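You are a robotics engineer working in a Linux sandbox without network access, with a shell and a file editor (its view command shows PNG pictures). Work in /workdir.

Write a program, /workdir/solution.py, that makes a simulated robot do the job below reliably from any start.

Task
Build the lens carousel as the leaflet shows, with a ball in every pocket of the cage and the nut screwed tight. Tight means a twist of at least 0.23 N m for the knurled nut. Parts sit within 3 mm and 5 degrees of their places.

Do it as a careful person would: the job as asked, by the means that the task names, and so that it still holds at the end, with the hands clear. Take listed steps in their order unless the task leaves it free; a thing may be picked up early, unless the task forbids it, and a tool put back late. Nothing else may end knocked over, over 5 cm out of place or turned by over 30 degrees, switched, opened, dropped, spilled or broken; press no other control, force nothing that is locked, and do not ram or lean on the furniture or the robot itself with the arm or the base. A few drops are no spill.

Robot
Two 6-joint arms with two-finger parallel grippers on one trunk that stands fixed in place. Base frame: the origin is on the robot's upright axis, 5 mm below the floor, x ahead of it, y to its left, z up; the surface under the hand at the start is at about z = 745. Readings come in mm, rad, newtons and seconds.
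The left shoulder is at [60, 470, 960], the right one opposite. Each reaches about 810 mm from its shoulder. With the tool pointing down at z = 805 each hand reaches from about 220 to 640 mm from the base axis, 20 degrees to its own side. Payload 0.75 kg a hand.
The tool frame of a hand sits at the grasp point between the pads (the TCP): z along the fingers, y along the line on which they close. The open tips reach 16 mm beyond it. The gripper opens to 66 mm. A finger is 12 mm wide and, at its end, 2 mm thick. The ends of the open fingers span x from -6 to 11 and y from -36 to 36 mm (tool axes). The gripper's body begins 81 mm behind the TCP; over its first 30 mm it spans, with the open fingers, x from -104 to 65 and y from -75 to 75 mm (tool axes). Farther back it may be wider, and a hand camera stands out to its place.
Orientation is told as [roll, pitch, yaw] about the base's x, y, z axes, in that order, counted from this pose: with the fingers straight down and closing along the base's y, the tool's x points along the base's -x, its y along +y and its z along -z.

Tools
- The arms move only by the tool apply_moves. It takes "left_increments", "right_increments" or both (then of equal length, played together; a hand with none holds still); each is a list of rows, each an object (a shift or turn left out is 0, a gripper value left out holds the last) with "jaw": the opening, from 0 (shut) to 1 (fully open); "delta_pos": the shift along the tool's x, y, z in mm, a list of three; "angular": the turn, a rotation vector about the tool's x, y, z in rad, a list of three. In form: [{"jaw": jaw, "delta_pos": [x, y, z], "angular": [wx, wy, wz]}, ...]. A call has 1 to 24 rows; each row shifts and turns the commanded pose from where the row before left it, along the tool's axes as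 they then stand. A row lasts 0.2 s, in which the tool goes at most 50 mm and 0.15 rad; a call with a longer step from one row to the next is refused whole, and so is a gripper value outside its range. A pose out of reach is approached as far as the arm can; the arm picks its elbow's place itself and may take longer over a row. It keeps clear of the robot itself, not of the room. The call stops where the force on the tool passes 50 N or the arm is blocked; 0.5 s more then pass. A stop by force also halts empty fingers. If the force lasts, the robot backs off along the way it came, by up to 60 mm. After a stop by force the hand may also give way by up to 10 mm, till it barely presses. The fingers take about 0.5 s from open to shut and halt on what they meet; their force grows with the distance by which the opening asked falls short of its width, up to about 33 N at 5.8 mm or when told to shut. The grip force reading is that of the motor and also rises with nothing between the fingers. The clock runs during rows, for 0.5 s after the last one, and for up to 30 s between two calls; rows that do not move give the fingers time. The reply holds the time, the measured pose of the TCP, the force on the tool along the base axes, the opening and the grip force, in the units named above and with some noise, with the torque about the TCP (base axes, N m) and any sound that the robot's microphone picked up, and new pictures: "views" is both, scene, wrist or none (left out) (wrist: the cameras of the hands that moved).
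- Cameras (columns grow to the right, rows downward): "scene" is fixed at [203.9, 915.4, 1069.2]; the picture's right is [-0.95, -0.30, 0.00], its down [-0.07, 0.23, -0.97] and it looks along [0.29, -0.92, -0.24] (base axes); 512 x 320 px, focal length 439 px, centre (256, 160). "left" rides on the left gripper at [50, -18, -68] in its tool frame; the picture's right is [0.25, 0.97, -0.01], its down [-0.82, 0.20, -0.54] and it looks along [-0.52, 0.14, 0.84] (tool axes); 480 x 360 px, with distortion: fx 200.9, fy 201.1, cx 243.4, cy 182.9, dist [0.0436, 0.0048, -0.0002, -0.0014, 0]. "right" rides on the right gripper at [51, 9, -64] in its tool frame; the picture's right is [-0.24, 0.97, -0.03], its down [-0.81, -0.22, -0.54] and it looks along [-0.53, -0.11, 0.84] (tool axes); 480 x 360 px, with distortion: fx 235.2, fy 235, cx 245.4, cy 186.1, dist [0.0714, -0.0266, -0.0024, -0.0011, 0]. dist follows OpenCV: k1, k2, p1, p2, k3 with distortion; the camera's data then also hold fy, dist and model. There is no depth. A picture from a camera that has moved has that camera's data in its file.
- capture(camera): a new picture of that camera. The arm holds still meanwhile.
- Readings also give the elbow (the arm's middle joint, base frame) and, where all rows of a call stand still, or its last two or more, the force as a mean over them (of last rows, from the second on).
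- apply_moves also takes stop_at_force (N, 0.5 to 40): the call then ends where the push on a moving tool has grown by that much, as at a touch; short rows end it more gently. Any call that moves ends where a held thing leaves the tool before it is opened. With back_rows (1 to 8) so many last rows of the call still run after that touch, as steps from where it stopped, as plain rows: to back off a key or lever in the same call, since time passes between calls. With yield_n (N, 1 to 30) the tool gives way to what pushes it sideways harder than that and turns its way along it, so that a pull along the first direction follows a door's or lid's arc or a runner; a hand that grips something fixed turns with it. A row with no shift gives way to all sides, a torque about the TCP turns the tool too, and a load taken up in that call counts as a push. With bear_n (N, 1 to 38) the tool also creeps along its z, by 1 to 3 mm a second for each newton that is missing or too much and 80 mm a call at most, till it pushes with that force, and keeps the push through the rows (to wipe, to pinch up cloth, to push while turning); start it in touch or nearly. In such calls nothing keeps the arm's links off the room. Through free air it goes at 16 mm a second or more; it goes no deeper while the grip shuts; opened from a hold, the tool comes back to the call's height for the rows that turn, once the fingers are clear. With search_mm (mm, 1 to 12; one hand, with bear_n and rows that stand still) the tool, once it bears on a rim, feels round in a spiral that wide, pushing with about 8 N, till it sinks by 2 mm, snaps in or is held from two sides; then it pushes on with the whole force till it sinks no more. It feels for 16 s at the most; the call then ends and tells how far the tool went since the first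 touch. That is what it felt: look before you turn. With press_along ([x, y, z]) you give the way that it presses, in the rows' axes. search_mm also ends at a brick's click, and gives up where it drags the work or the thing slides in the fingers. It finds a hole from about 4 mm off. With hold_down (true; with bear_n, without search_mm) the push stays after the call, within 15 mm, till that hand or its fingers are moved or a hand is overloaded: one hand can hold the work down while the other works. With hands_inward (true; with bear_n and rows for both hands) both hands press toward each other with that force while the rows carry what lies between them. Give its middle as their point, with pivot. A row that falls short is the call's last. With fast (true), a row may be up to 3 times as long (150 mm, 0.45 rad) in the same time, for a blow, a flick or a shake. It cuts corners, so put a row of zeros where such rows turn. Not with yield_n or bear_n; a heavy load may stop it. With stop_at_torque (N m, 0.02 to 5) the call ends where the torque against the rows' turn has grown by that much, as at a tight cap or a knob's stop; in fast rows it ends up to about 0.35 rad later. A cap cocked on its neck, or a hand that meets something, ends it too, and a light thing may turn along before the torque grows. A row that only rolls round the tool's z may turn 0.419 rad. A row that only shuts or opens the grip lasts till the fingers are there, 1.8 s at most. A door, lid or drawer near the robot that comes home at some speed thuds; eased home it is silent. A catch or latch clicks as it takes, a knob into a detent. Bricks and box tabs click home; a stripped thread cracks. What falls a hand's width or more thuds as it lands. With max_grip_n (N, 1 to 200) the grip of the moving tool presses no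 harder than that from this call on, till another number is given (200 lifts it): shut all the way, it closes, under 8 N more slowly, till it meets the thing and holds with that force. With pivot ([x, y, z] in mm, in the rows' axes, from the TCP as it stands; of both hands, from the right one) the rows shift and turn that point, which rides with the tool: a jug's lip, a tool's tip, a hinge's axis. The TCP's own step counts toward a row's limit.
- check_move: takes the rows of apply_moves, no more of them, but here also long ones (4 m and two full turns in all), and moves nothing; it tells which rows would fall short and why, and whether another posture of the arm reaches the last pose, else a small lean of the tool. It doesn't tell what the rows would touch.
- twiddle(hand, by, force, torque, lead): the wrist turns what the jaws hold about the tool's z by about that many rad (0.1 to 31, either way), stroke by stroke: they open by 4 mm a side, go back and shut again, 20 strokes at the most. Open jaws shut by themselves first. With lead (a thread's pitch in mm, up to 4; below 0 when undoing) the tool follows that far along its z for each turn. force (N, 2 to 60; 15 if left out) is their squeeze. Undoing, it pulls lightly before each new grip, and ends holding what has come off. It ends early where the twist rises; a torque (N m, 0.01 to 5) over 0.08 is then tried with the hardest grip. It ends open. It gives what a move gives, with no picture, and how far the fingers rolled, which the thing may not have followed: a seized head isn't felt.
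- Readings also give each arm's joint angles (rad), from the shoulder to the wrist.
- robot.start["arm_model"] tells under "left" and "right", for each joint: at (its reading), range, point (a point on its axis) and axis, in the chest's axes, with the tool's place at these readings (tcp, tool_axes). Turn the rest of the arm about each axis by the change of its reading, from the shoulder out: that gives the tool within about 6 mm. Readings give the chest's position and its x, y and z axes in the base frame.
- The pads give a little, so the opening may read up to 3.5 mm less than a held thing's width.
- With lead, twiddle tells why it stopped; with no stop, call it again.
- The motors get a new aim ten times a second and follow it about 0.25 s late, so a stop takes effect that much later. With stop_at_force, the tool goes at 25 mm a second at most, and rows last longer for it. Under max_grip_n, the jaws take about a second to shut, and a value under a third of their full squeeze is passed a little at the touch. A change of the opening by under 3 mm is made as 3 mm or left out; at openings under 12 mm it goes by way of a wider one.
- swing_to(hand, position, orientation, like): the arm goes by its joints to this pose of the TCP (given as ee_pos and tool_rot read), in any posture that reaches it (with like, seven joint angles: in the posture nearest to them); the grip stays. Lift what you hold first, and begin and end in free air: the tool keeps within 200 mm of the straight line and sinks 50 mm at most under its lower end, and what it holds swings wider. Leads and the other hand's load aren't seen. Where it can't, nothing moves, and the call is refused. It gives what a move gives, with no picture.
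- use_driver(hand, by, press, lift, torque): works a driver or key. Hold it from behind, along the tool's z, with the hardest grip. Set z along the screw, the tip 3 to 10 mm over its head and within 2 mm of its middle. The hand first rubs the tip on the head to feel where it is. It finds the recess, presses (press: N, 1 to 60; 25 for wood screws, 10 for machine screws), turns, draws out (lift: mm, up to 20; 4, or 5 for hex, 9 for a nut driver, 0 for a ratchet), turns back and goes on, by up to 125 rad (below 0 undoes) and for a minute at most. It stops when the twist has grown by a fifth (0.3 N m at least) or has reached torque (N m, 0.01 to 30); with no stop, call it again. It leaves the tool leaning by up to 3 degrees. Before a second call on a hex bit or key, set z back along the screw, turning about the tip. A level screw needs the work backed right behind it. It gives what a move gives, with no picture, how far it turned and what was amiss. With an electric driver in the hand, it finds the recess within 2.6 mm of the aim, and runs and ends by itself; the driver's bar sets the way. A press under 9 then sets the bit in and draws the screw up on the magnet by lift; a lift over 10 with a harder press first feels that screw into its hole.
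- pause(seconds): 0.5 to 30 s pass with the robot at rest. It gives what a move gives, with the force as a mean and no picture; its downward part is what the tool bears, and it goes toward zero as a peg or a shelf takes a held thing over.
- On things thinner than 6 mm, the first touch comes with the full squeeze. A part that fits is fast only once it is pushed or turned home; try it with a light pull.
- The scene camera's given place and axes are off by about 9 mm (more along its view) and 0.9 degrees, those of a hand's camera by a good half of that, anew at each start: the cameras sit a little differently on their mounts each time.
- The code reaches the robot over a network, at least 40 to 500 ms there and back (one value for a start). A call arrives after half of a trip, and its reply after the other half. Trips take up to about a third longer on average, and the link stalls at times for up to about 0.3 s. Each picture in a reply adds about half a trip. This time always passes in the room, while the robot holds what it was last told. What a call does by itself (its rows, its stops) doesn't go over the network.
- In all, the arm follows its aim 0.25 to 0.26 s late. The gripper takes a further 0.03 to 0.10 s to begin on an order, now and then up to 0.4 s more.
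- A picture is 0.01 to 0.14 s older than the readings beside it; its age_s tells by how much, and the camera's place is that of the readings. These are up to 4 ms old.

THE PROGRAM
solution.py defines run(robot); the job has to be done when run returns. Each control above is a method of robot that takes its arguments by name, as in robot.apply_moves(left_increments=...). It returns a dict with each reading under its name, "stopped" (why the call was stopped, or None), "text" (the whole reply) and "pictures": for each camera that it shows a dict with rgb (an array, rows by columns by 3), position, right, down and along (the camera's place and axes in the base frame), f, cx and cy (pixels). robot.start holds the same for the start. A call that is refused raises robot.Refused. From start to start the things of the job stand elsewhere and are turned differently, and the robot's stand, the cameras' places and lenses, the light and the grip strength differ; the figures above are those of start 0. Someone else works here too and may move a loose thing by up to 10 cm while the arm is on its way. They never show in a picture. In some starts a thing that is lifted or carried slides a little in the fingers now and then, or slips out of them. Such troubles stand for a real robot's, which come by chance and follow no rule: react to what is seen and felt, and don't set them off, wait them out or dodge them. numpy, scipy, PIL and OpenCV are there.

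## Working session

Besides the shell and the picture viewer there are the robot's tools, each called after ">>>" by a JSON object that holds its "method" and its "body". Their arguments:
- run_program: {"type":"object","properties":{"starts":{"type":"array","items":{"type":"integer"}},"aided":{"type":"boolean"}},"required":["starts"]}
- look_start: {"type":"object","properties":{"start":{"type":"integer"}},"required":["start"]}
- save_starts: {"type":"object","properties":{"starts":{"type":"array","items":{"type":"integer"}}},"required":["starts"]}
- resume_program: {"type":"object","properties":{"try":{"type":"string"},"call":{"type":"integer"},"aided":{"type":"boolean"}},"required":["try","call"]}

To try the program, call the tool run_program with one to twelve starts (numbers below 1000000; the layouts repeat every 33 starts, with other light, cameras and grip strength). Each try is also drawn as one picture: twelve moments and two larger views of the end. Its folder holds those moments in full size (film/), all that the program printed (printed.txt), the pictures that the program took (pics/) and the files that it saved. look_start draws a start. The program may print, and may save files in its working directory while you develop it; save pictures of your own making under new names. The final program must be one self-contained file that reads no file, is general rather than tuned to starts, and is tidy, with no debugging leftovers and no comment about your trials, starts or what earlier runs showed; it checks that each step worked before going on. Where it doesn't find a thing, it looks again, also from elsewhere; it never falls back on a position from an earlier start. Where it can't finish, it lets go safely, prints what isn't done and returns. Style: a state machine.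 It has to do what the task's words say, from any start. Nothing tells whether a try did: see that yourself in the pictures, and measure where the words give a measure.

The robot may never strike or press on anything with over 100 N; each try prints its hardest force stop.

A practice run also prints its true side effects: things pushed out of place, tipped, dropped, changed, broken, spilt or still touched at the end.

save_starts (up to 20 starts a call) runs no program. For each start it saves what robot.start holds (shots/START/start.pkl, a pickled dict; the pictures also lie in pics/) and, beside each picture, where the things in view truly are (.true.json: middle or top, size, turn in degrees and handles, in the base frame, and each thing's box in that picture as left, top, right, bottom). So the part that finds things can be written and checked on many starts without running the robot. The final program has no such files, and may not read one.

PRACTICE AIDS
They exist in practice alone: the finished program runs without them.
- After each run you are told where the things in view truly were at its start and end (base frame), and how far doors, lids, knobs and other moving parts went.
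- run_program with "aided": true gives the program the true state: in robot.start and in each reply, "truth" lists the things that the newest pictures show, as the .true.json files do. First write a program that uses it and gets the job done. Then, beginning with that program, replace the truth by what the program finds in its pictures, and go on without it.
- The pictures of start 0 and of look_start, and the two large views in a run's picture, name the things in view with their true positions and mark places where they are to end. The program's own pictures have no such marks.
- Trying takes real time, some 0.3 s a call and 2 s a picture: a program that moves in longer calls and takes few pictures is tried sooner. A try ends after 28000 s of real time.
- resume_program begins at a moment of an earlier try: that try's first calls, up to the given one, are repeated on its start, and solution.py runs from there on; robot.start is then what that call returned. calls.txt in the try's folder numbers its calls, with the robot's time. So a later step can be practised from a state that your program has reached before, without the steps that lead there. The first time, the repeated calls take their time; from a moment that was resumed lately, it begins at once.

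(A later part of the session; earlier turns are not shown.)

```bash
cd /workdir && cat src/f_job.py
```

```text
# ---------------------------------------------------------------- the job

# Where the left hand takes its survey pictures: x, y, z, heading and lean. The right one mirrors them.
SURVEY = np.array([(270, 130, 980, -0.3, 0.0), (350, 30, 950, -0.8, 0.1), (440, 140, 930, -0.4, 0.1),
                   (260, 240, 920, -0.5, 0.0), (400, 280, 990, 0.3, 0.0), (470, 330, 925, -0.5, 0.15),
                   (270, 380, 950, 0.1, 0.0), (450, 480, 930, 0.4, 0.0), (300, 520, 960, -0.3, 0.0)])
SPINDLE_TOP, BUSH_TOP, BOSS_TOP = BASE.height, SEATS[BUSH] + BUSH.height, SEATS[BUSH]
# The rims that each part has to pass on its way down, and the height at which it is let go.
GATES = {RACE: ([BOSS_TOP], None), BUSH: ([SPINDLE_TOP], 25), CAGE: ([SPINDLE_TOP, BUSH_TOP], 24.5),
         DISC: ([SPINDLE_TOP, BUSH_TOP], 39), PLATTER: ([SPINDLE_TOP, BUSH_TOP], 41),
         WASHER: ([SPINDLE_TOP], 72), NUT: ([SPINDLE_TOP], None)}
ON_BUSH = CAGE, DISC, PLATTER
PITCH = 1.25
SNUG, TIGHT = 0.1, 0.23  # N m
MOST_TROUBLES, MOST_SURVEYS, MOST_SLIDES, MOST_NUDGES, MOST_STEPS = 25, 5, 6, 4, 400
FAILED_MEASUREMENTS = (ArithmeticError, LookupError, ValueError, cv2.error)  # as when a view shows too little


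class Assembly:
    """The state machine: each state does one step and returns the state that follows."""

    def __init__(self, robot):
        self.robot = robot
        self.hands = [Hand(robot, "right"), Hand(robot, "left")]
        self.hand, self.scene = self.hands[0], None
        self.part = self.plan = None  # the part in work and how it is held
        self.hint = None  # where the part that is wanted next was last known to be
        self.searched, self.taken = [], []  # the spots where it has been sought, and the parts as they were picked up
        self.doubt = None  # a pocket that has to be felt
        self.watched = None  # the base as the parked hand last saw it
        self.surveys = self.slides = self.nudges = self.troubles = 0
        self.snug = False
        self.twist = None  # that the nut has held, once it is tight

    def run(self):
        state, steps = self.survey, 0
        while state and self.troubles < MOST_TROUBLES and steps < MOST_STEPS:
            log('==', state.__name__, self.hand.arm.side, self.scene and self.scene.missing[:1] and self.scene.missing[0].name, self.hand.arm.reply['time'], len(_CALLS))  #D
            state, steps = self.attempt(state), steps + 1
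        if self.scene:
            if self.attempt(self.recover) == self.release:
                self.attempt(self.release)
            for hand in self.hands:
                self.attempt(hand.park)
        self.report()

    def attempt(self, state):
        try:
            return state()
        except (Trouble, self.robot.Refused, *FAILED_MEASUREMENTS) as trouble:
            log('!! TROUBLE', trouble, '' if isinstance(trouble, Trouble) else 'BUG ' + __import__('traceback').format_exc())  #D
            self.troubles += 1
            work = self.scene.missing[0].name if self.scene and self.scene.missing else "carousel"
            print(f"Setback with the {work} in {state.__name__}: {trouble}")
            if not self.scene:
                return self.survey
            return self.release if state == self.recover else self.recover

    def report(self):
        undone = [f"the {kind.name} is not in place" for kind in (self.scene.missing if self.scene else SEATS)]
        undone += ["the nut is not tight"] * (self.twist is None)
        if undone:
            print("Not done: " + "; ".join(undone))
        else:
            print(f"The carousel is built and the nut is tightened to {self.twist:.2f} N m.")

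    @property
    def other(self):
        return self.hands[self.hand is self.hands[0]]

    @property
    def nearest(self):
        """The hand that stands nearest to the base; in a close call, the one in use."""
        foot = self.scene.base.foot
        return min(self.hands, key=lambda hand: flat(foot - hand.arm.shoulder) - 15 * (hand is self.hand))

    def use(self, hand):
        self.hands[hand is self.hands[0]].park()
        self.hand = hand

    def survey(self):
        """Looks over the whole table with both hands, each time from a little elsewhere."""
        shifted = SURVEY + np.random.default_rng(self.surveys).uniform(-1, 1, SURVEY.shape) * [20, 25, 10, 0.2, 0]
        self.surveys += 1
        if self.surveys > MOST_SURVEYS:
            return None
        views = []
        if not self.scene:
            self.hands[1].arm.move(SURVEY[-1, :3], attitude(0.0))
        for hand in self.hands:
            if self.scene:
                self.use(hand)
            hand.arm.set_jaw(FULL_OPENING)
            for x, y, z, heading, lean in shifted[::-hand.arm.sign]:
                go = hand.travel if self.scene else hand.arm.move
                go(np.array([x, y * hand.arm.sign, z]), attitude(heading * hand.arm.sign, lean))
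                views.append(hand.camera.look())
            if self.surveys == 1:
                hand.camera.fit_mount(views[-len(SURVEY):])
        for view in views:
            view.update()
        if not self.scene:
            spots = calibrate([hand.arm for hand in self.hands], views)
            for hand in self.hands:
                hand.camera.fit_cast(views, leaflet_points(spots, TABLE_HEIGHTS.mean()))
            self.scene = self.hands[0].scene = self.hands[1].scene = Scene(TopView(views, *TABLE_AREA, 1.6), spots)
            log('  base', self.scene.base.foot, self.scene.size * 170, truth('base'))  #D
        elif not self.scene.find_stack(TopView(views, *TABLE_AREA, 1.6)):
            return self.survey
        self.scene.find_loose(self.scene.top)
        self.search_from(self.hint)
        return self.change_hands

    def change_hands(self):
        """Goes on with the hand that is nearest to the base."""
        self.use(self.nearest)
        return self.inspect

    def awkwardness(self, spots, allowance=0.0):
        """How much the hands would have to lean to work at these spots; the nut needs one upright."""
        excess = np.array([flat(spots - hand.arm.shoulder - hand.arm.error[6:]) for hand in self.hands])
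        excess -= WRIST_REACH + allowance
        return (np.clip(excess / 216 - 0.05, 0, None) ** 2).sum(0) + 0.02 * np.clip(excess.min(0) + 40, 0, None)

    def fetch_base(self):
        """Slides the base over bare table if it stands too far from the hands."""
        scene, base = self.scene, self.scene.base
        shifts = lattice(*[np.arange(-160, 161, 5.0)] * 2, [0])
        room = sample(scene.room, scene.top.pixels(base.foot + np.linspace(0, 1, 20)[:, None, None] * shifts))
        shifts = shifts[room.min(0) >= min(BASE.radius * scene.size + 9, room[0, 0] - 1)]
        costs = self.awkwardness(base.foot + shifts) + 0.0003 * flat(shifts)
        if costs.min() > self.awkwardness(base.foot, 12) - 0.04 or self.slides == MOST_SLIDES:
            return self.choose if scene.missing else self.screw
        if self.hand is not self.nearest:
            return self.change_hands
        self.slides += 1
        hand, arm, shift = self.hand, self.hand.arm, shifts[costs.argmin()]
        log('  shift', shift, [flat(base.foot + shift - h.arm.shoulder).round() for h in self.hands])  #D
        handle = [part for part in scene.built() if part.kind in (BASE, BUSH, DISC, PLATTER)][-1]
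        tip, axes = hold_pose(handle, *hand.stance(handle, LEANS, lift=70, stack=False)[1:])
        hand.close_on(handle, tip, axes)
        hand.check_grip(handle)
        arm.move(*arm.within_reach(tip + shift, axes), step=10, learn=0, slack=60)
        if flat(arm.tip - arm.goal[0]) > 12:
            arm.move(at_height(1.7 * arm.goal[0] - 0.7 * arm.tip, tip[2]), step=10, learn=0, slack=60)
            arm.relax()
        scene.base = base.moved(at_height(arm.tip - tip, 0))
        hand.let_go(14)
        return self.inspect

    def inspect(self):
        """Looks closely at the carousel: where it stands and whether the next part is seated on it."""
        scene, before, views = self.scene, self.scene.base.foot, self.hand.study_stack()
        if NUT in scene.stack:
            scene.stack.remove(NUT)
        kind = scene.missing[0]
        expected = kind is not BALL and all(part.kind not in (kind, TOPPLED) for part in scene.loose)
        if not scene.locate_stack(views, [scene.seat(kind)] * expected):
            return self.survey
        if flat(scene.base.foot - before) > 25:
            return self.inspect
        if kind is BALL:
            self.doubt = scene.doubtful_pocket(views)
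            if self.doubt:
                return self.feel_pocket if self.hand is self.nearest else self.change_hands
        else:
            self.part = scene.seated(kind, views)
        if scene.filled.all() if kind is BALL else self.part:
            scene.stack.append(kind)
            scene.loose = [part for part in scene.loose if part.kind is not kind]
            self.search_from(None)
            if kind is CAGE:
                scene.read_cage(views)
        elif expected and self.hand is not self.nearest:
            return self.change_hands
        elif expected:
            self.part = scene.hanging(kind, views)
            if plausible(self.part):
                return self.free
        return self.fetch_base

    def free(self):
        """Decides what to do about a part that hangs above its seat; at last it is taken off again."""
        kind = self.part.kind
        wedged = kind in ON_BUSH and self.part.foot[2] < self.scene.seat(kind, BUSH_TOP - 4).foot[2]
        if self.nudges < MOST_NUDGES and (wedged or kind is RACE):
            self.nudges += 1
            return self.press_home if wedged else self.nudge
        self.nudges = 0
        self.scene.loose.append(self.part)
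        return self.fetch_base

    def press_home(self):
        """Pushes a part that is wedged on the bush down with the open fingertips."""
        hand, seat = self.hand, self.scene.seat(self.part.kind)
        tip, axes = hold_pose(seat, *hand.stance(seat, LEANS, lift=70, stack=False)[1:])
        hand.arm.set_jaw(62 * self.scene.size)
        hand.travel(tip + (self.part.foot[2] - seat.foot[2] + 20) * UP, axes)
        hand.arm.settle(hand.arm.goal[0], 2.5, 4)
        hand.arm.move(tip - 2 * UP, step=6, learn=0, press=6, slack=60)
        hand.rise(100)
        return self.inspect

    def feel_pocket(self):
        """Shuts the fingers over a pocket to learn whether it holds a ball."""
        hand, (index, seen) = self.hand, self.doubt
        ball = self.scene.ball_seats()[index].moved(3.5 * UP)
        hand.close_on(ball, *hold_pose(ball, *hand.stance(ball.moved(6 * UP), LEANS)[1:]))
        self.scene.note_pocket(index, seen, hand.arm.opening > 5)
        hand.let_go(8)
        return self.inspect

    def nudge(self):
        """Pushes a race that hangs on the boss toward the middle, so that it drops."""
        scene, hand = self.scene, self.hand
        outward = direction(bearing(self.part.foot - scene.base.foot))
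        rim = scene.base.foot + scene.size * (RACE.radius * outward + 13.3 * UP)
        ends = [Part(BALL, rim + way * outward, 1.0) for way in (flat(self.part.foot - scene.base.foot) + 12, -5)]
        plan = hand.stance(max(ends, key=lambda end: flat(end.foot - hand.arm.shoulder)), LEANS, stack=False)[1:]
        (start, axes), (finish, _) = (hold_pose(end, *plan) for end in ends)
        hand.arm.set_jaw(0)
        hand.travel(start + 20 * UP, axes)
        hand.arm.descend(start)
        hand.arm.move(finish, step=4, learn=0)
        hand.arm.move(start, step=10, learn=0)
        hand.rise(100)
        return self.inspect

    def route(self, hand, part, drawbacks=None):
        """How a hand best takes a part so that it can also set it down: cost, heading, lean and side."""
        scene = self.scene
        if part.kind is TOPPLED:
            return hand.stance_across(part)
        if part.kind is BALL:
            take = hand.stance(part, LEANS, drawbacks=drawbacks)
            return (take[0] + self.best_pocket(hand)[0], *take[1:])
        best = np.inf, 0, 0, 1
        for lean, side in lattice(LEANS, (1, -1) if part.kind is RACE else (1,)):
            if 2 * lean ** 2 < best[0]:
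                take = hand.stance(part, [lean], [side], drawbacks=drawbacks)
                give = hand.stance(scene.seat(part.kind), [lean], [side], 110 - SEATS[part.kind], stack=False)
                best = min(best, (take[0] + give[0], *take[1:]))
        return best

    def best_pocket(self, hand):
        """The empty pocket that is farthest from the hand: cost, heading, lean and side, and the seat."""
        seats = [seat for seat, filled in zip(self.scene.ball_seats(), self.scene.filled) if not filled]
        seat = max(seats, key=lambda seat: flat(seat.foot - hand.arm.shoulder))
        return (*hand.stance(seat.moved(9 * UP), LEANS), seat)

    def choose(self):
        """Picks the next part and the hand for it."""
        kind = self.scene.missing[0]
        leads = [part for part in self.scene.loose if part.kind in (kind, TOPPLED)]
        if not leads:
            return self.search
        self.part = min(leads, key=self.scene.tries)
        costs = [self.route(hand, self.part)[0] - 0.03 * (hand is self.hand) for hand in self.hands]
        log('  costs', costs)  #D
        if min(costs) == np.inf or self.scene.tries(self.part) >= MOST_TRIES:
            self.scene.loose.remove(self.part)
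            self.scene.tried.append(self.part)
            return self.choose
        if self.hands[np.argmin(costs)] is not self.hand:
            self.use(self.hands[np.argmin(costs)])
            return self.sight_base
        return self.sight_base if kind in ON_BUSH else self.take

    def sight_base(self):
        """Measures the base anew with the hand that is to set the part on it."""
        before = self.scene.base.foot
        found = self.scene.locate_stack(self.hand.study_stack())
        if self.part.kind in ON_BUSH:
            self.watched = self.scene.measure_stack([self.other.camera.look()], upright=0.5)
        return self.take if found and flat(self.scene.base.foot - before) < 12 else self.inspect

    def search(self):
        """Looks closely for the next part at the likeliest spot that has not been searched yet."""
        scene, kind = self.scene, self.scene.missing[0]
        company = [part.foot for part in scene.loose + self.taken if (part.kind in (BALL, PLATTER)) == (kind is BALL)]
        hint = np.mean(company or [scene.base.foot], 0) if self.hint is None else self.hint
        spots = at_height(hint, scene.table + 9) + lattice(np.arange(-550, 551, 110), np.arange(-1120, 1121, 140), [0])
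        for spot in sorted(spots, key=lambda spot: flat(spot - hint)):
            spans = [flat(spot - hand.arm.shoulder) - 100 * (hand is self.hand) for hand in self.hands]
            if (scene.on_table(spot) > 0 and min(spans) < 700 and flat(spot - hint) < 150 + 200 * self.surveys
                    and all(flat(spot - other) > 50 for other in self.searched)):
                self.searched.append(spot)
                self.use(self.hands[np.argmin(spans)])
                scene.loose += scene.find_near(kind, self.hand.study(spot, 175), spot)
                log('  search', spot, [(p.foot.round().tolist(), round(p.score, 2)) for p in scene.loose if p.kind is kind], truth('l ball' if kind is BALL else kind.name)[-3:])  #D
                return self.choose
        return self.survey

    def search_from(self, hint):
        """Has the next search begin anew, at a given place or among the other parts."""
        self.hint, self.searched = hint, []

    def take(self):
        """Looks closely at the next part and picks it up."""
        scene, hand, lead = self.scene, self.hand, self.part
        swing = (0.0, 0.5, -0.5)[scene.tries(lead)]
        scene.tried.append(lead)
        distance, others = 115 + 0.6 * lead.kind.radius, scene.near(lead)
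        views = hand.study(lead.middle, distance, swing)
        part = pin_down(lead, views, others)
        if part.kind is BALL and plausible(part) and not seen_twice(part, views, others):
            log('  again', part.foot, part.score)  #D
            views += hand.study(part.middle, distance, swing, spread=10)
            part = pin_down(part, views, others)
        log('  close', part.kind.name, part.foot, 'd', part.foot - lead.foot, np.degrees(part.tilt), part.score, 'lead', lead.score, sorted(truth('l ball' if part.kind is BALL else part.kind.name), key=lambda t: flat(t[:3] - part.foot))[:1])  #D
        scene.loose.remove(lead)
        if not plausible(part, 0.8 if swing and part.kind is not BALL else 1.0) or scene.pocketed(part):
            if plausible(lead, 1.5 if lead.kind is BALL else 1.1) and not self.searched:
                self.search_from(lead.foot)
            return self.choose
        scene.loose.insert(0, part)
        cost, *self.plan = self.route(hand, part, hand.drawbacks(part, views, swing))
        log('  plan', cost, np.array(self.plan) * 100)  #D
        if cost == np.inf:
            raise Trouble(f"the {part.kind.name} is out of reach")
        self.search_from(part.foot)
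        # The race is held by its upper edge so that it can enter the boss; if that has failed, it is taken deeper.
        deeper = 2.0 * (part.kind is RACE and sum(other.kind is RACE for other in scene.tried) > 1)
        tip, axes = hold_pose(part, *self.plan)
        hand.pick(part, tip - deeper * UP, axes)
        self.taken.append(part)
        if part.kind is NUT and part.tilt > 0.4:
            return self.lay_flat
        return {BALL: self.drop_in, TOPPLED: self.stand_up}.get(part.kind, self.thread_on)

    def stand_up(self):
        """Stands the toppled bush on the bare table; if it is not held for that, lays it down so that it can be."""
        scene, hand = self.scene, self.hand
        lean = righting_lean(self.taken[-1].axes[:, 2] @ hand.source[1])
        for spot in scene.bare_spots(np.array([390, 250 * hand.arm.sign, 0])):
            if lean is None:
                bush = toppled(spot + BUSH.radius * UP, 0.0, scene.size)
                cost, *plan = hand.stance(bush, self.plan[1:2],
                                          drawbacks=lambda pose: hand.stance_across(hand.carried(pose))[0])
                bush = hand.carried(hold_pose(bush, *plan))
            else:
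                bush = Part(BUSH, spot, scene.size)
                cost, *plan = hand.stance(bush, [lean])
            if cost < REGRIP:
                log('  stand', spot, cost, np.array(plan) * 100, lean)  #D
                self.search_from(spot)
                hand.set_down(bush, attitude(*plan[:2]))
                return self.choose
        raise Trouble("there is no room to stand the bush up")

    def lay_flat(self):
        """Sets a nut that leaned steeply on a board down beside it, where it can be taken squarely."""
        hand, leaning = self.hand, self.taken[-1]
        foot = at_height(leaning.foot + 28 * direction(bearing(leaning.axes[:, 2])), self.scene.table + 2)
        nut = Part(NUT, foot, leaning.size)
        cost, heading, lean, _ = hand.stance(nut, [self.plan[1]])
        if cost == np.inf or self.scene.on_table(foot) < NUT.radius:
            log('  no room', cost, self.scene.on_table(foot))  #D
            return self.thread_on
        hand.source = nut, attitude(heading, lean)
        hand.travel(*hand.pose_for(foot + 20 * UP, hand.source[1]), step=20)
        hand.put_back()
        return self.choose

    def bring(self, foot, axes, step):
        """Carries the load to a place over the base; returns the view there, or None if the base has moved away."""
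        scene, hand, before = self.scene, self.hand, self.scene.base.foot
        hand.travel(*hand.pose_for(foot, axes), step=step)
        view = hand.check_load()
        if hand.load.kind in ON_BUSH:
            # These hide the base from their own hand, but the other one sees whether it has moved.
            seen = scene.measure_stack([self.other.camera.look()], [hand.carried()], upright=0.5)
            if seen and self.watched and flat(seen.foot - self.watched.foot) > 5:
                scene.base, self.watched = scene.base.moved(at_height(seen.foot - self.watched.foot, 0)), seen
        elif not scene.locate_stack([view], [hand.carried()], upright=0.5):
            raise Trouble("the base is not to be seen")
        return view if flat(scene.base.foot - before) < 12 else None

    def drop_in(self):
        """Sets the ball into an empty pocket."""
        scene, hand = self.scene, self.hand
        _, heading, lean, _, seat = self.best_pocket(hand)
        view = self.bring(seat.foot + 32 * UP, attitude(heading, lean), 16)
        if not view:
            return self.drop_in
        scene.read_cage([view], [hand.carried()])
        index = np.argmin([flat(other.foot - seat.foot) + 999 * filled
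                           for other, filled in zip(scene.ball_seats(), scene.filled)])
        tip = hand.pose_for(scene.ball_seats()[index].foot)[0]
        tip[2] = scene.table + scene.size * (SEATS[CAGE] + CAGE.tubes[0][3]) + 2 + 5.6 * abs(np.sin(lean))
        hand.arm.settle(tip + 8 * UP)
        if hand.arm.descend(tip) > 5:
            raise Trouble("the ball does not go into its pocket")
        hand.check_grip(hand.load)
        hand.let_go(5)
        scene.note_pocket(index, 1.0, True)
        self.search_from(None)
        return self.inspect

    def thread_on(self):
        """Brings the part over the spindle and feels it down to its seat."""
        scene, hand, kind = self.scene, self.hand, self.hand.load.kind
        (_, lean, side), (gates, release) = self.plan, GATES[kind]
        for _ in range(3):
            heading = hand.stance(scene.seat(kind), [lean], [side], 110 - SEATS[kind], stack=False)[1]
            if self.bring(scene.seat(kind, SPINDLE_TOP + 20).foot, attitude(heading, lean), 25):
                hand.arm.move(*hand.pose_for(scene.seat(kind, SPINDLE_TOP + 12).foot, attitude(heading, lean)))
                if all(self.pass_gate(scene.seat(kind, height).foot) for height in gates):
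                    break
        else:
            raise Trouble(f"the {kind.name} does not go on")
        hand.source = None  # lifting it now might draw the bush out with it
        if release:
            hand.lower(scene.seat(kind, release).foot[2])
            log('  lowered', hand.carried().foot - scene.seat(kind).foot)  #D
        self.search_from(scene.base.foot)
        if kind is RACE:
            hand.load = None
            hand.arm.set_jaw(hand.arm.opening + 5)
            hand.arm.move(hand.arm.tip + 2 * UP, learn=0)
        hand.let_go(12 if kind is RACE else 7)
        return self.inspect

    def pass_gate(self, gate):
        """Gets the load's bore over a rim of the carousel."""
        hand, arm, kind = self.hand, self.hand.arm, self.hand.load.kind
        if kind is NUT:
            # It sinks so little that the spindle's height has to be known by touch.
            beside = min(gate + np.outer([7, -7], arm.goal[1][:, 1]), key=lambda point: flat(point - arm.shoulder))
            arm.settle(hand.pose_for(beside + 5 * UP)[0])
            arm.move(*hand.pose_for(beside), step=5, learn=0, press=8)
            log('  touch', hand.carried().foot - gate)  #D
            gate = at_height(gate, hand.carried().foot[2])
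            arm.move(*hand.pose_for(at_height(beside, gate[2] + 8)), learn=0)
        arm.settle(hand.pose_for(gate + 5 * UP)[0], 1.0, 2.5)
        if kind is RACE:
            # The inner finger lands on the boss, so the race can only be rubbed into its lead-in.
            hand.feel_past(gate, 1.5, 4)
            arm.move(*hand.pose_for(gate), learn=0, press=flat(gate - arm.shoulder) / 55)
            return True
        return hand.feel_past(gate, 2.2 if kind.wide else 1.5)

    def reach_nut(self):
        """Lowers the upright hand round the nut on the spindle."""
        hand, arm = self.hand, self.hand.arm
        tip, axes = hold_pose(self.part, bearing(self.part.foot - arm.shoulder), 0)
        arm.set_jaw(jaw_opening(self.part))
        hand.travel(tip + 25 * UP, axes)
        arm.settle(tip + 16 * UP, 2.5, 4)
        arm.move(tip, step=10, learn=SIDEWAYS_ONLY)

    def grip_nut(self):
        """Takes the nut anew with the wrist rolled back, ready for a stroke."""
        arm = self.hand.arm
        if arm.bend.any():
            arm.relax()
        arm.set_jaw(jaw_opening(self.part))
        arm.roll_back()
        tip, axes = hold_pose(self.part, bearing(-arm.pose()[1][:, 0]), 0)
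        arm.goal = tip + TIP[0] * axes[:, 0], axes
        arm.settle(arm.goal[0], 1.2, 2.0)
        arm.set_jaw(0)
        self.hand.check_grip(self.part)

    def stroke(self):
        """Turns the nut by nearly a full turn; True if it gets snug on the way."""
        arm = self.hand.arm
        self.grip_nut()
        arm.move(arm.tip, learn=0, press=3)
        try:
            arm.roll(5.7, 0.24, stop_at_torque=2 * SNUG)
            snug = arm.reading("ft_torque")[2] > SNUG and arm.feel("ft_torque", 3) > SNUG
        except Trouble:
            snug = True
        log('  roll', arm.q[5], arm.reading("ft_torque")[2], arm.tip, arm.reading("force"))  #D
        tip, axes = arm.pose()
        height = max(self.part.foot[2] - 0.9 * PITCH, self.scene.seat(NUT).foot[2])
        self.part = replace(self.part, foot=at_height(tip - TIP[0] * axes[:, 0], height))
        return snug

    def screw(self):
        """Runs the nut down, stroke by stroke, until it is snug."""
        if self.hand is not self.nearest:
            return self.change_hands
        arm = self.hand.arm
        self.reach_nut()
        if self.snug and self.part.foot[2] < self.scene.seat(NUT).foot[2] + 5:
            return self.tighten
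        if self.snug:
            # It binds high on the thread, so it is undone a little before the next strokes.
            self.snug = False
            arm.set_jaw(0)
            arm.roll(-2.4)
            raise Trouble("the nut binds on the thread")
        self.snug = any(self.stroke() for _ in range(12))
        arm.set_jaw(jaw_opening(self.part))
        self.hand.rise(100)
        arm.note_roll()
        return self.inspect

    def tighten(self):
        """Turns the nut tight while pressing on it, so that the base does not turn along."""
        arm, self.snug = self.hand.arm, False
        for push, margin in ((18, 0.12), (25, 0.12), (30, 0.06)):
            self.grip_nut()
            rest, tip = arm.feel("force", 3), arm.tip
            for press in range(8, 70, 6):
                arm.move(tip, learn=0, press=press)
                if arm.feel("force", 1) - rest > push:
                    break
            for _ in range(25):
                arm.roll(0.025)
                twist = arm.feel("ft_torque", 1)
                log('  tighten', arm.q[5] * 100, twist, arm.tip, arm.reading('force'))  #D
                if twist > TIGHT + margin and (held := arm.feel("ft_torque", 5)) > TIGHT + margin:
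                    self.twist = held
                    return None
        raise Trouble("the nut does not get tight")

    def recover(self):
        """Frees the hand: what it still holds goes back to where it lay."""
        hand = self.hand
        if not (hand.load and hand.source and hand.holds(hand.load)):
            return self.release()
        if hand.load.kind in HEAVY:
            hand.lifting_reach -= 25
        hand.put_back()
        return self.inspect

    def release(self):
        """Lets go where the hand is and draws it clear."""
        hand = self.hand
        if hand.load:
            self.search_from(hand.carried().foot)
        if hand.arm.bend.any():
            hand.arm.relax()
        hand.let_go(10)
        return self.inspect


def run(robot):
    Assembly(robot).run()
```

```bash
cd /workdir && cat src/c_parts.py
```

```text
# ---------------------------------------------------------------- parts

@dataclass(frozen=True)
class Kind:
    """A round part at nominal size."""
    name: str
    tubes: tuple  # coaxial bodies: outer radius, inner radius, bottom, top
    rims: tuple  # circles that show as edges: radius, height; the first two are the plainest
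    colours: tuple = ()  # circles of known colour: radius, height, colour

    @property
    def radius(self):
        return self.tubes[0][0]

    @property
    def height(self):
        return self.tubes[-1][3]

    @property
    def wide(self):
        return self.radius > 50


# Lowest and highest brightness (against the picture's median), redness and yellowness.
WOOD = ((-1.2, 0.25, 0.25), (1.2, 1.0, 1.5))
STEEL = ((-1.5, -0.13, -0.2), (1.5, 0.15, 0.22))
WHITE = ((0.0, -0.12, -0.15), (2.0, 0.17, 0.27))
BLACK = ((-2.5, -0.12, -0.17), (-0.35, 0.13, 0.2))
BRASS = ((-1.2, 0.0, 0.85), (1.4, 0.5, 2.5))
BRONZE = ((-1.2, 0.26, 0.38), (1.2, 0.8, 1.2))
MIRRORING_BRONZE = ((-1.2, 0.1, 0.2), (1.2, 0.8, 1.2))

BASE = Kind("base", ((85, 0, 0, 15), (32.7, 0, 15, 22), (4, 0, 22, 83.5)),
            ((85, 15), (32, 22.2), (85, 0), (32.7, 15), (3.2, 83.5)), ((60, 15, WOOD), (22, 22, STEEL)))
RACE = Kind("race", ((56, 33.5, 0, 6),),
            ((56, 6), (33.5, 6), (56, 0), (33.5, 0)), ((38, 6, STEEL), (52, 6, STEEL)))
BUSH = Kind("bush", ((8, 4.5, 0, 43.5),),
            ((8, 42), (4.5, 43.5), (8, 0)), ((8, 22, MIRRORING_BRONZE), (6.2, 43.5, BRONZE)))
TOPPLED = Kind("toppled bush", BUSH.tubes, ((8, 43.5), (8, 0)), ((8, 22, BRONZE),))
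CAGE = Kind("cage", ((58, 8.5, 0, 4.5), (14, 8.5, 4.5, 13)),
            ((58, 4.5), (8.5, 13), (58, 0), (14, 13)), ((27, 4.5, WHITE),))
BALL = Kind("ball", ((8, 0, 2, 14),),
            ((8, 8), (5.7, 12)), ((3.5, 14, STEEL),))
DISC = Kind("disc", ((56, 8.5, 0, 2), (14, 8.5, 2, 11.5)),
            ((56, 2), (8.5, 11.5), (56, 0), (14, 11.5)), ((24, 2, STEEL), (45, 2, STEEL)))
PLATTER = Kind("platter", ((85, 8.5, 0, 11.5), (22.5, 8.5, 11.5, 25.5)),
               ((85, 11.5), (8.5, 25.5), (85, 0), (22, 25.5)), ((55, 11.5, WOOD), (15, 25.5, WOOD)))
WASHER = Kind("washer", ((14, 4.8, 0, 3),),
              ((14, 3), (4.8, 3), (14, 0), (4.8, 0)), ((9.5, 3, BRASS),))
NUT = Kind("nut", ((16, 4, 0, 15.8),),
           ((16, 15.8), (4, 15.8), (16, 0)), ((10, 15.8, BLACK),))
POCKETS, POCKET_CIRCLE, POCKET_RADIUS = 9, 45.0, 8.7
BALL_FACE = lattice(*[np.linspace(-6, 6, 11)] * 2)


def circle(radius, height):
    """Points round a horizontal circle, and its tangents."""
    angles = np.linspace(0, 2 * np.pi, int(18 + 0.8 * radius), endpoint=False)
    return radius * direction(angles) + height * UP, direction(angles + np.pi / 2)


@lru_cache(maxsize=None)
def skin(kind):
    rings = []
    for outer, inner, bottom, top in kind.tubes:
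        rings += [circle(radius, top)[0] for radius in np.arange(outer, inner, -9.0)]
        rings += [circle(outer, height)[0][::2] for height in np.arange(bottom, top - 3, 7.0)]
    return np.vstack(rings)


def ball_outline(eye):
    """A polished ball's silhouette and the horizon that it mirrors."""
    middle = BALL.radius * UP
    sight = (eye - middle) / np.linalg.norm(eye - middle)
    across = np.linalg.svd(sight[None])[2][[1, 2, 0]]
    points, tangents = circle(BALL.radius, 0)
    horizon = sight + points / BALL.radius - 0.08 * UP
    horizon *= BALL.radius / np.linalg.norm(horizon, axis=1, keepdims=True)
    onward = np.roll(horizon, -1, 0) - np.roll(horizon, 1, 0)
    return np.vstack([points @ across, horizon]) + middle, np.vstack([tangents @ across, onward])


def likeness(tones, colour):
    """1 for tones within the colour's range, falling to 0 outside it."""
    outside = (tones - np.clip(tones, *colour)) / [0.3, 0.1, 0.15]
    return np.exp(-(outside ** 2).sum(-1))


@dataclass(eq=False)
class Part:
    """A part somewhere in the room; its foot is the middle of its underside."""
    kind: Kind
    foot: np.ndarray
    size: float
    axes: np.ndarray = field(default_factory=lambda: np.eye(3))
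    score: float = 0.0

    @property
    def tilt(self):
        return np.arccos(np.clip(self.axes[2, 2], -1, 1))

    @property
    def middle(self):
        return self.world(self.kind.height / 2 * UP)

    def world(self, points):
        return self.foot + self.size * points @ self.axes.T

    def local(self, points):
        return (points - self.foot) @ self.axes / self.size

    def changed(self, x):
        """Shifted (mm), turned (hundredths of a rad) and grown (percent)."""
        return replace(self, foot=self.foot + x[:3], axes=turn(x[3:6] / 100) @ self.axes,
                       size=self.size * (1 + x[6] / 100))

    def moved(self, shift):
        return replace(self, foot=self.foot + shift)

    def tipped(self, slant):
        """Leaning by this turn from the upright, with the middle of its top where it is."""
        axes = turn(slant)
        return replace(self, foot=self.foot + self.size * self.kind.height * (self.axes - axes)[:, 2], axes=axes)

    def surface(self):
        """Points all over the part."""
        return self.world(skin(self.kind))

    def distance(self, points):
        """About how far the points are from the part, its holes counted as solid."""
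        points = self.local(points)
        return self.size * np.min([np.max([flat(points) - radius, bottom - points[..., 2], points[..., 2] - top], 0)
                                   for radius, _, bottom, top in self.kind.tubes], 0)

    def pockets(self):
        """Middles of the cage's pockets at its upper face, in its own frame."""
        return POCKET_CIRCLE * direction(np.arange(POCKETS) * 2 * np.pi / POCKETS) + CAGE.tubes[0][3] * UP

    def outline(self, eye):
        """Edge points and their tangents as seen from the eye, in the part's own frame."""
        eye = self.local(eye)
        if self.kind is BALL:
            return ball_outline(eye)
        curves = [circle(*rim) for rim in self.kind.rims]
        for radius, _, bottom, top in self.kind.tubes:
            if top - bottom > 20 and flat(eye) > radius:
                heights = np.arange(bottom + 2, top - 2, 2.5)[:, None] * UP
                for angle in bearing(eye) + np.array([-1, 1]) * np.arccos(radius / flat(eye)):
                    curves.append((radius * direction(angle) + heights, np.tile(UP, (len(heights), 1))))
        if self.kind is CAGE:
            points, tangents = circle(POCKET_RADIUS, 0)
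            curves += [(points[::2] + middle, tangents[::2]) for middle in self.pockets()]
        return tuple(np.vstack(column) for column in zip(*curves))

    def hides(self, points, eye):
        """Which of the points this part covers from the eye."""
        points = self.local(points)
        sight = self.local(eye) - points
        nearest = -(points[:, :2] * sight[:, :2]).sum(1) / (flat(sight) ** 2 + 1e-9)
        covered = np.zeros(len(points), bool)
        for outer, inner, bottom, top in self.kind.tubes:
            enter, leave = np.sort(np.clip([(z - points[:, 2]) / (sight[:, 2] + 1e-9)
                                            for z in (bottom + 0.1, top - 0.1)], 0, 1), 0)
            radii = [flat(points + t[:, None] * sight) for t in (enter, leave, np.clip(nearest, enter, leave))]
            covered |= (leave > enter) & (radii[2] < outer - 0.1) & (np.maximum(*radii[:2]) > inner + 0.1)
        return covered

    def visible(self, view, others=()):
        """The outline's points that show in a view: own frame, pixels and picture normals."""
        points, tangents = self.outline(view.eye)
        world = self.world(points)
        pixels = view.pixels(world)
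        shown = (sample(view.clear, pixels) > 0) & ((world - view.eye) @ view.axes[:, 2] > 20)
        for part in (*others, self):
            if shown.any() and (part is not self or self.kind is not BALL):
                shown &= ~part.hides(world, view.eye)
        normal = normals(pixels, view.pixels(self.world(points + 0.1 * tangents)))
        return points[shown], pixels[shown], normal[shown]


def toppled(middle, heading, size):
    """The bush on its side, with its top toward the heading."""
    foot = middle - size * BUSH.height / 2 * direction(heading)
    return Part(TOPPLED, foot, size, turn(np.pi / 2 * direction(heading + np.pi / 2)))


def edge_agreement(view, pixels, normal, spacing=1.0):
    """Near 1 where the picture has a clear edge across the normal, about 0 on plain or busy ground."""
    along = normal[..., ::-1] * [1, -1]
    across, lengthwise = (((view.tones(pixels + spacing * d) - view.tones(pixels - spacing * d)) ** 2).sum(-1)
                          for d in (normal, along))
    return (across - lengthwise) / (across + lengthwise + 0.01)


def nearest_edges(view, pixels, normal, reach):
    """The best edge within reach along each normal, and how far to trust it."""
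    offsets = np.arange(-reach, reach + 0.01, 0.25)
    normal, along = normal[:, None], (normal[:, ::-1] * [1, -1])[:, None]
    line = pixels[:, None] + normal * offsets[:, None]
    before, after = (np.mean([sample(view.colour, line + side * normal + a * along) for a in (-1, 0, 1)], 0)
                     for side in (-0.7, 0.7))
    rise = np.linalg.norm((after - before) / before.mean(1, keepdims=True) @ TONES.T, axis=2)
    peaks = np.zeros_like(rise)
    peaks[:, 1:-1] = rise[:, 1:-1] * (rise[:, 1:-1] >= np.maximum(rise[:, :-2], rise[:, 2:]))
    best = (peaks * np.exp(-(offsets / reach) ** 2)).argmax(1)
    index = np.arange(len(pixels))
    return line[index, best], np.clip(peaks[index, best] / 0.12, 0, 1) ** 2


def fit(part, views, others=(), shift=5.0, rise=5.0, tilt=0.0, grow=0.0, reaches=(5, 3, 2, 1.5)):
    """Fits a part to the edges in the views; the arguments tell how far off it may be."""
    spin = 0.1 * (part.kind in (CAGE, TOPPLED))
    spread = np.r_[shift, shift, rise, 100 * np.array([tilt, tilt, spin, grow])] + 1e-3
    x = np.zeros(7)
    for reach in reaches:
        sights = [(view, *part.changed(x).visible(view, others)) for view in views]
        matches = [(view, points, normal, *nearest_edges(view, pixels, normal, reach))
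                   for view, points, pixels, normal in sights if len(points) > 5]
        if not matches:
            return replace(part, score=0.0)

        def misses(y):
            trial = part.changed(y)
            return np.concatenate([((view.pixels(trial.world(points)) - edges) * normal).sum(1)
                                   for view, points, normal, edges, _ in matches])

        trust = 0.2 * np.concatenate([match[-1] for match in matches])
        for _ in range(2):
            x = robust_step(misses, x, trust, reach / 3, spread ** -2.0)
    part = part.changed(x)
    agreement = np.concatenate([edge_agreement(view, *part.visible(view, others)[1:]) for view, *_ in matches])
    part.score = agreement.sum() / (len(agreement) + 5)
    return part


def snap(part, views, shifts, others=()):
    """The part moved by that one of the shifts at which its outline agrees best with the views."""
    total = np.zeros(len(shifts))
    for view in views:
        points, _, normal = part.visible(view, others)
        some = slice(None, None, len(points) // 120 + 1)
        for batch in np.array_split(np.arange(len(shifts)), len(shifts) // 1000 + 1):
            pixels = view.pixels(part.world(points[some]) + shifts[batch, None])
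            total[batch] += (edge_agreement(view, pixels, normal[some], 1.5) * sample(view.clear, pixels)).sum(1)
    return part.moved(shifts[(total - 0.01 * np.linalg.norm(shifts, axis=1)).argmax()])


def shifts_within(sideways, upright, step):
    across, up = (step * np.arange(-round(span / step), round(span / step) + 1) for span in (sideways, upright / 1.5))
    return lattice(across, across, 1.5 * up)


def best_views(part, views, count=6):
    """The views that show the most of a part, from near and from above."""
    def merit(view):
        sight = view.eye - part.foot
        return len(part.visible(view)[0]) * sight[2] ** 2 / np.linalg.norm(sight) ** 3

    return sorted(views, key=merit)[-count:]


def colour_match(part, views, others=()):
    """How well the part's least fitting face has its colour, in the better half of the views."""
    matches = []
    for radius, height, colour in part.kind.colours:
        points, values = part.world(circle(radius, height)[0]), []
        for view in views:
            pixels = view.pixels(points)
            shown = sample(view.clear, pixels) > 0
            for other in (*others, part):
                shown &= ~other.hides(points, view.eye)
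            if shown.sum() > 3:
                values.append(likeness(view.tones(pixels[shown]), colour).mean())
        matches.append(np.mean(sorted(values)[len(values) // 2:]) if values else 0.0)
    return min(matches)


def ball_faces(ball, views, others):
    """The brightness over the ball's face in each view that shows all of it, and that camera's acuity."""
    for view in views:
        sight = (view.eye - ball.foot) / np.linalg.norm(view.eye - ball.foot)
        points = ball.world(7 * UP) + ball.size * BALL_FACE @ np.linalg.svd(sight[None])[2][1:]
        pixels = view.pixels(points)
        hidden = any(other.hides(points + 8 * sight, view.eye).any() for other in others)
        if sample(view.clear, pixels).all() and not hidden:
            yield view.tones(pixels)[:, 0], view.camera.acuity


def sparkle(ball, views, others, unseen):
    """The fine contrast where a ball would be, about 1 for a ball; the last argument stands in if it is hidden."""
    return np.mean([np.median(abs(cv2.Laplacian(face.reshape(11, 11), -1).ravel()[flat(BALL_FACE) < 4.4])) / acuity
                    for face, acuity in ball_faces(ball, views, others)] or unseen)


def glint(ball, views, others):
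    """1 where a ball's highlight shows, 0 on dull things such as the empty cups that the balls come in."""
    faces = [face[flat(BALL_FACE) < 6] for face, _ in ball_faces(ball, views, others)]
    return np.interp(np.mean([face.max() - np.percentile(face, 75) for face in faces] or 0.16), [0.1, 0.22], [0, 1])


def chamfer(bush, views):
    """How much the brightness changes just short of a toppled bush's top; its foot has no chamfer to cause that."""
    ring, changes = circle(BUSH.radius, 0)[0], []
    for view in views:
        pixels = view.pixels(bush.world(np.array([ring + 38.6 * UP, ring + 41.4 * UP])))
        shown = sample(view.clear, pixels).all(0) & (ring @ direction(bearing(bush.local(view.eye))) > 3)
        changes += list(np.ptp(view.tones(pixels)[..., 0], axis=0)[shown])
    return np.mean(changes or 0.1)


def turned_to_pockets(cage, views):
    """The cage turned about its axis so that its pockets lie on those in the views."""
    def agreement(trial):
        return sum(edge_agreement(view, *trial.visible(view)[1:], spacing=2.0).sum() for view in views)

    steps = np.linspace(-np.pi / POCKETS, np.pi / POCKETS, 20, endpoint=False)
    return max((replace(cage, axes=cage.axes @ turn(angle * UP)) for angle in steps), key=agreement)


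class TopView:
    """Several views blended on horizontal planes; what lies in a plane shows sharply in it."""

    def __init__(self, views, low, high, cell):
        self.views, self.low, self.cell = views, np.array(low[:2], float), cell
        self.coarse = np.ceil((np.array(high[:2]) - self.low) / (8 * cell)).astype(int)
        self.planes = {}

    def place(self, index, z):
        return at_height(self.low + self.cell * np.array(index), z)

    def pixels(self, points):
        return ((points[..., :2] - self.low) / self.cell)[..., ::-1]

    def plane(self, z):
        """Tones, edge directions (as doubled angles) and coverage at about this height."""
        z = 4 * round(z / 4)
        if z not in self.planes:
            grid = lattice(*(start + self.cell * (8 * np.arange(n) + 3.5) for start, n in zip(self.low, self.coarse)),
                           [z]).reshape(*self.coarse, 3)
            total, cover = 1e-9, 1e-9
            for view in self.views:
                sight = view.eye - grid
                steep = (sight[..., 2] / np.linalg.norm(sight, axis=2)) ** 8 * (200 / sight[..., 2]) ** 2
                maps = cv2.resize(np.dstack([view.pixels(grid), steep]).astype(np.float32), None, fx=8, fy=8)
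                soft = cv2.blur(view.clear.astype(np.float32), (31, 31), borderType=cv2.BORDER_CONSTANT)
                image = np.dstack([view.colour / view.level, np.clip(2 * soft - 1, 0, 1) * view.clear])
                values = sample(image, maps[..., :2])
                weight = values[..., 3:] * maps[..., 2:]
                total, cover = total + weight * values[..., :3], cover + weight
            tones = np.log(total / cover) @ TONES.T
            seen = cv2.erode((cover[..., 0] > 0.003).astype(np.uint8), np.ones((3, 3)))
            gx, gy = (cv2.Sobel(tones, -1, *order, scale=0.25) for order in ((0, 1), (1, 0)))
            xx, yy, xy = (gx * gx).sum(2), (gy * gy).sum(2), (gx * gy).sum(2)
            self.planes[z] = tones, np.array([xx - yy, 2 * xy]) * (seen / (xx + yy + 0.005)), seen
        return self.planes[z]

    def ring(self, radius):
        """A ring's weights, and the directions that edges along it have."""
        steps = self.cell * np.arange(-int(radius / self.cell) - 2, int(radius / self.cell) + 3)
        offsets = steps[:, None] + 1j * steps
        weights = np.exp(-((abs(offsets) - radius) / self.cell) ** 2)
        doubled = 2 * np.angle(offsets)
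        return weights / weights.sum(), np.array([np.cos(doubled), np.sin(doubled)])

    def response(self, kind, z, size):
        """How much each spot looks like the part, standing at height z."""
        shape = 0
        for radius, height in kind.rims[:2]:
            weights, directions = self.ring(radius * size)
            for channel, along in zip(self.plane(z + height * size)[1], directions):
                shape = shape + cv2.filter2D(channel, -1, weights * along) / 2
        radius, height, colour = kind.colours[-1]
        tones, _, seen = self.plane(z + height * size)
        return shape * (0.2 + cv2.filter2D(likeness(tones, colour) * seen, -1, self.ring(radius * size)[0]))

    def candidates(self, kind, levels, sizes, count):
        """The likeliest places for a part, the best first."""
        options = lattice(levels, sizes)
        best, choice = 0.0, 0
        for index, option in enumerate(options):
            response = self.response(kind, *option)
            best, choice = np.maximum(best, response), np.where(response > best, index, choice)
        window = np.ones((2 * int(min(kind.radius, 30) / self.cell) + 1,) * 2)
        peaks = np.argwhere((best == cv2.dilate(best, window)) & (best > 0.08))
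        parts = []
        for i, j in sorted(peaks, key=lambda peak: -best[tuple(peak)])[:count]:
            z, size = options[choice[i, j]]
            parts.append(Part(kind, self.place((i, j), z), size, score=best[i, j]))
        return parts


def match(guess, views, others, sideways, upright, tilt=0.0, grow=0.0):
    """Fits a part near a guess and scores it by its edges and its colour."""
    part = snap(guess, views, shifts_within(sideways, upright, 1.5), others)
    if part.kind is CAGE:
        part = turned_to_pockets(part, views)
    part = fit(part, views, others, rise=upright / 2, tilt=tilt, grow=grow,
               reaches=(8, 5, 3, 2, 1.5) if part.kind.wide else (5, 3, 2, 1.5) if tilt else (3, 2, 1.5))
    colour = colour_match(part, views, others)
    if part.kind is BALL:
        polish = min(1, sparkle(part, views[-3:], others, 1.0) / 0.8) * glint(part, views[-3:], others)
        part.score *= colour ** 2 * polish
    else:
        part.score *= np.sqrt(colour)
    return part


def confirm(guess, views, others=(), sideways=6.0, upright=6.0, grow=0.0):
    """The best match near a guess; a toppled bush may point either way, and the nut may lean on a board's edge."""
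    views, kind = best_views(guess, views), guess.kind
    if kind is TOPPLED:
        bush = match(guess, views, others, sideways, upright, 0.03)
        reverse = replace(bush, foot=bush.world(kind.height * UP), axes=bush.axes * [1, -1, -1])
        return max(bush, reverse, key=lambda part: chamfer(part, views))
    if kind is not NUT:
        return match(guess, views, others, sideways, upright, 0.1 * (kind.wide and kind is not BASE), grow)
    level = match(guess.tipped(np.zeros(3)), views, others, sideways, upright)
    slants = lattice([0.28, 0.55], np.arange(8) * np.pi / 4) if 0.2 < level.score < 0.72 else []
    leaning = [match(level.tipped(tilt * direction(angle)), views, others, 4.5, 4.5, 0.1) for tilt, angle in slants]
    return max([level] + [part for part in leaning if part.tilt > 0.12 and part.score > level.score + 0.06],
               key=lambda part: part.score)


def seen_twice(ball, views, others):
    """Whether two views show the ball's outline, so that its distance is known."""
    sights = [(view, *ball.visible(view, others)[1:]) for view in views]
    return sum(edge_agreement(*sight).sum() > 11 for sight in sights if len(sight[1])) > 1


def pin_down(guess, views, others):
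    """The best match in close views; a ball's distance is easily misjudged, so it is also sought nearer and farther."""
    part = confirm(guess, views, others, 7.5, 6)
    if part.kind is not BALL:
        return part
    sights = [view.eye - part.foot for view in views]
    balls = [confirm(part.moved(rise * sight / sight[2]), views, others, 3, 4.5)
             for sight in sights for rise in range(-18, 19, 9)]
    return max([part] + balls, key=lambda ball: ball.score * (1.0 if seen_twice(ball, views, others) else 0.7))


def plausible(part, strictness=1.0):
    return part.score > strictness * (0.26 if part.kind is BALL else 0.48)
```

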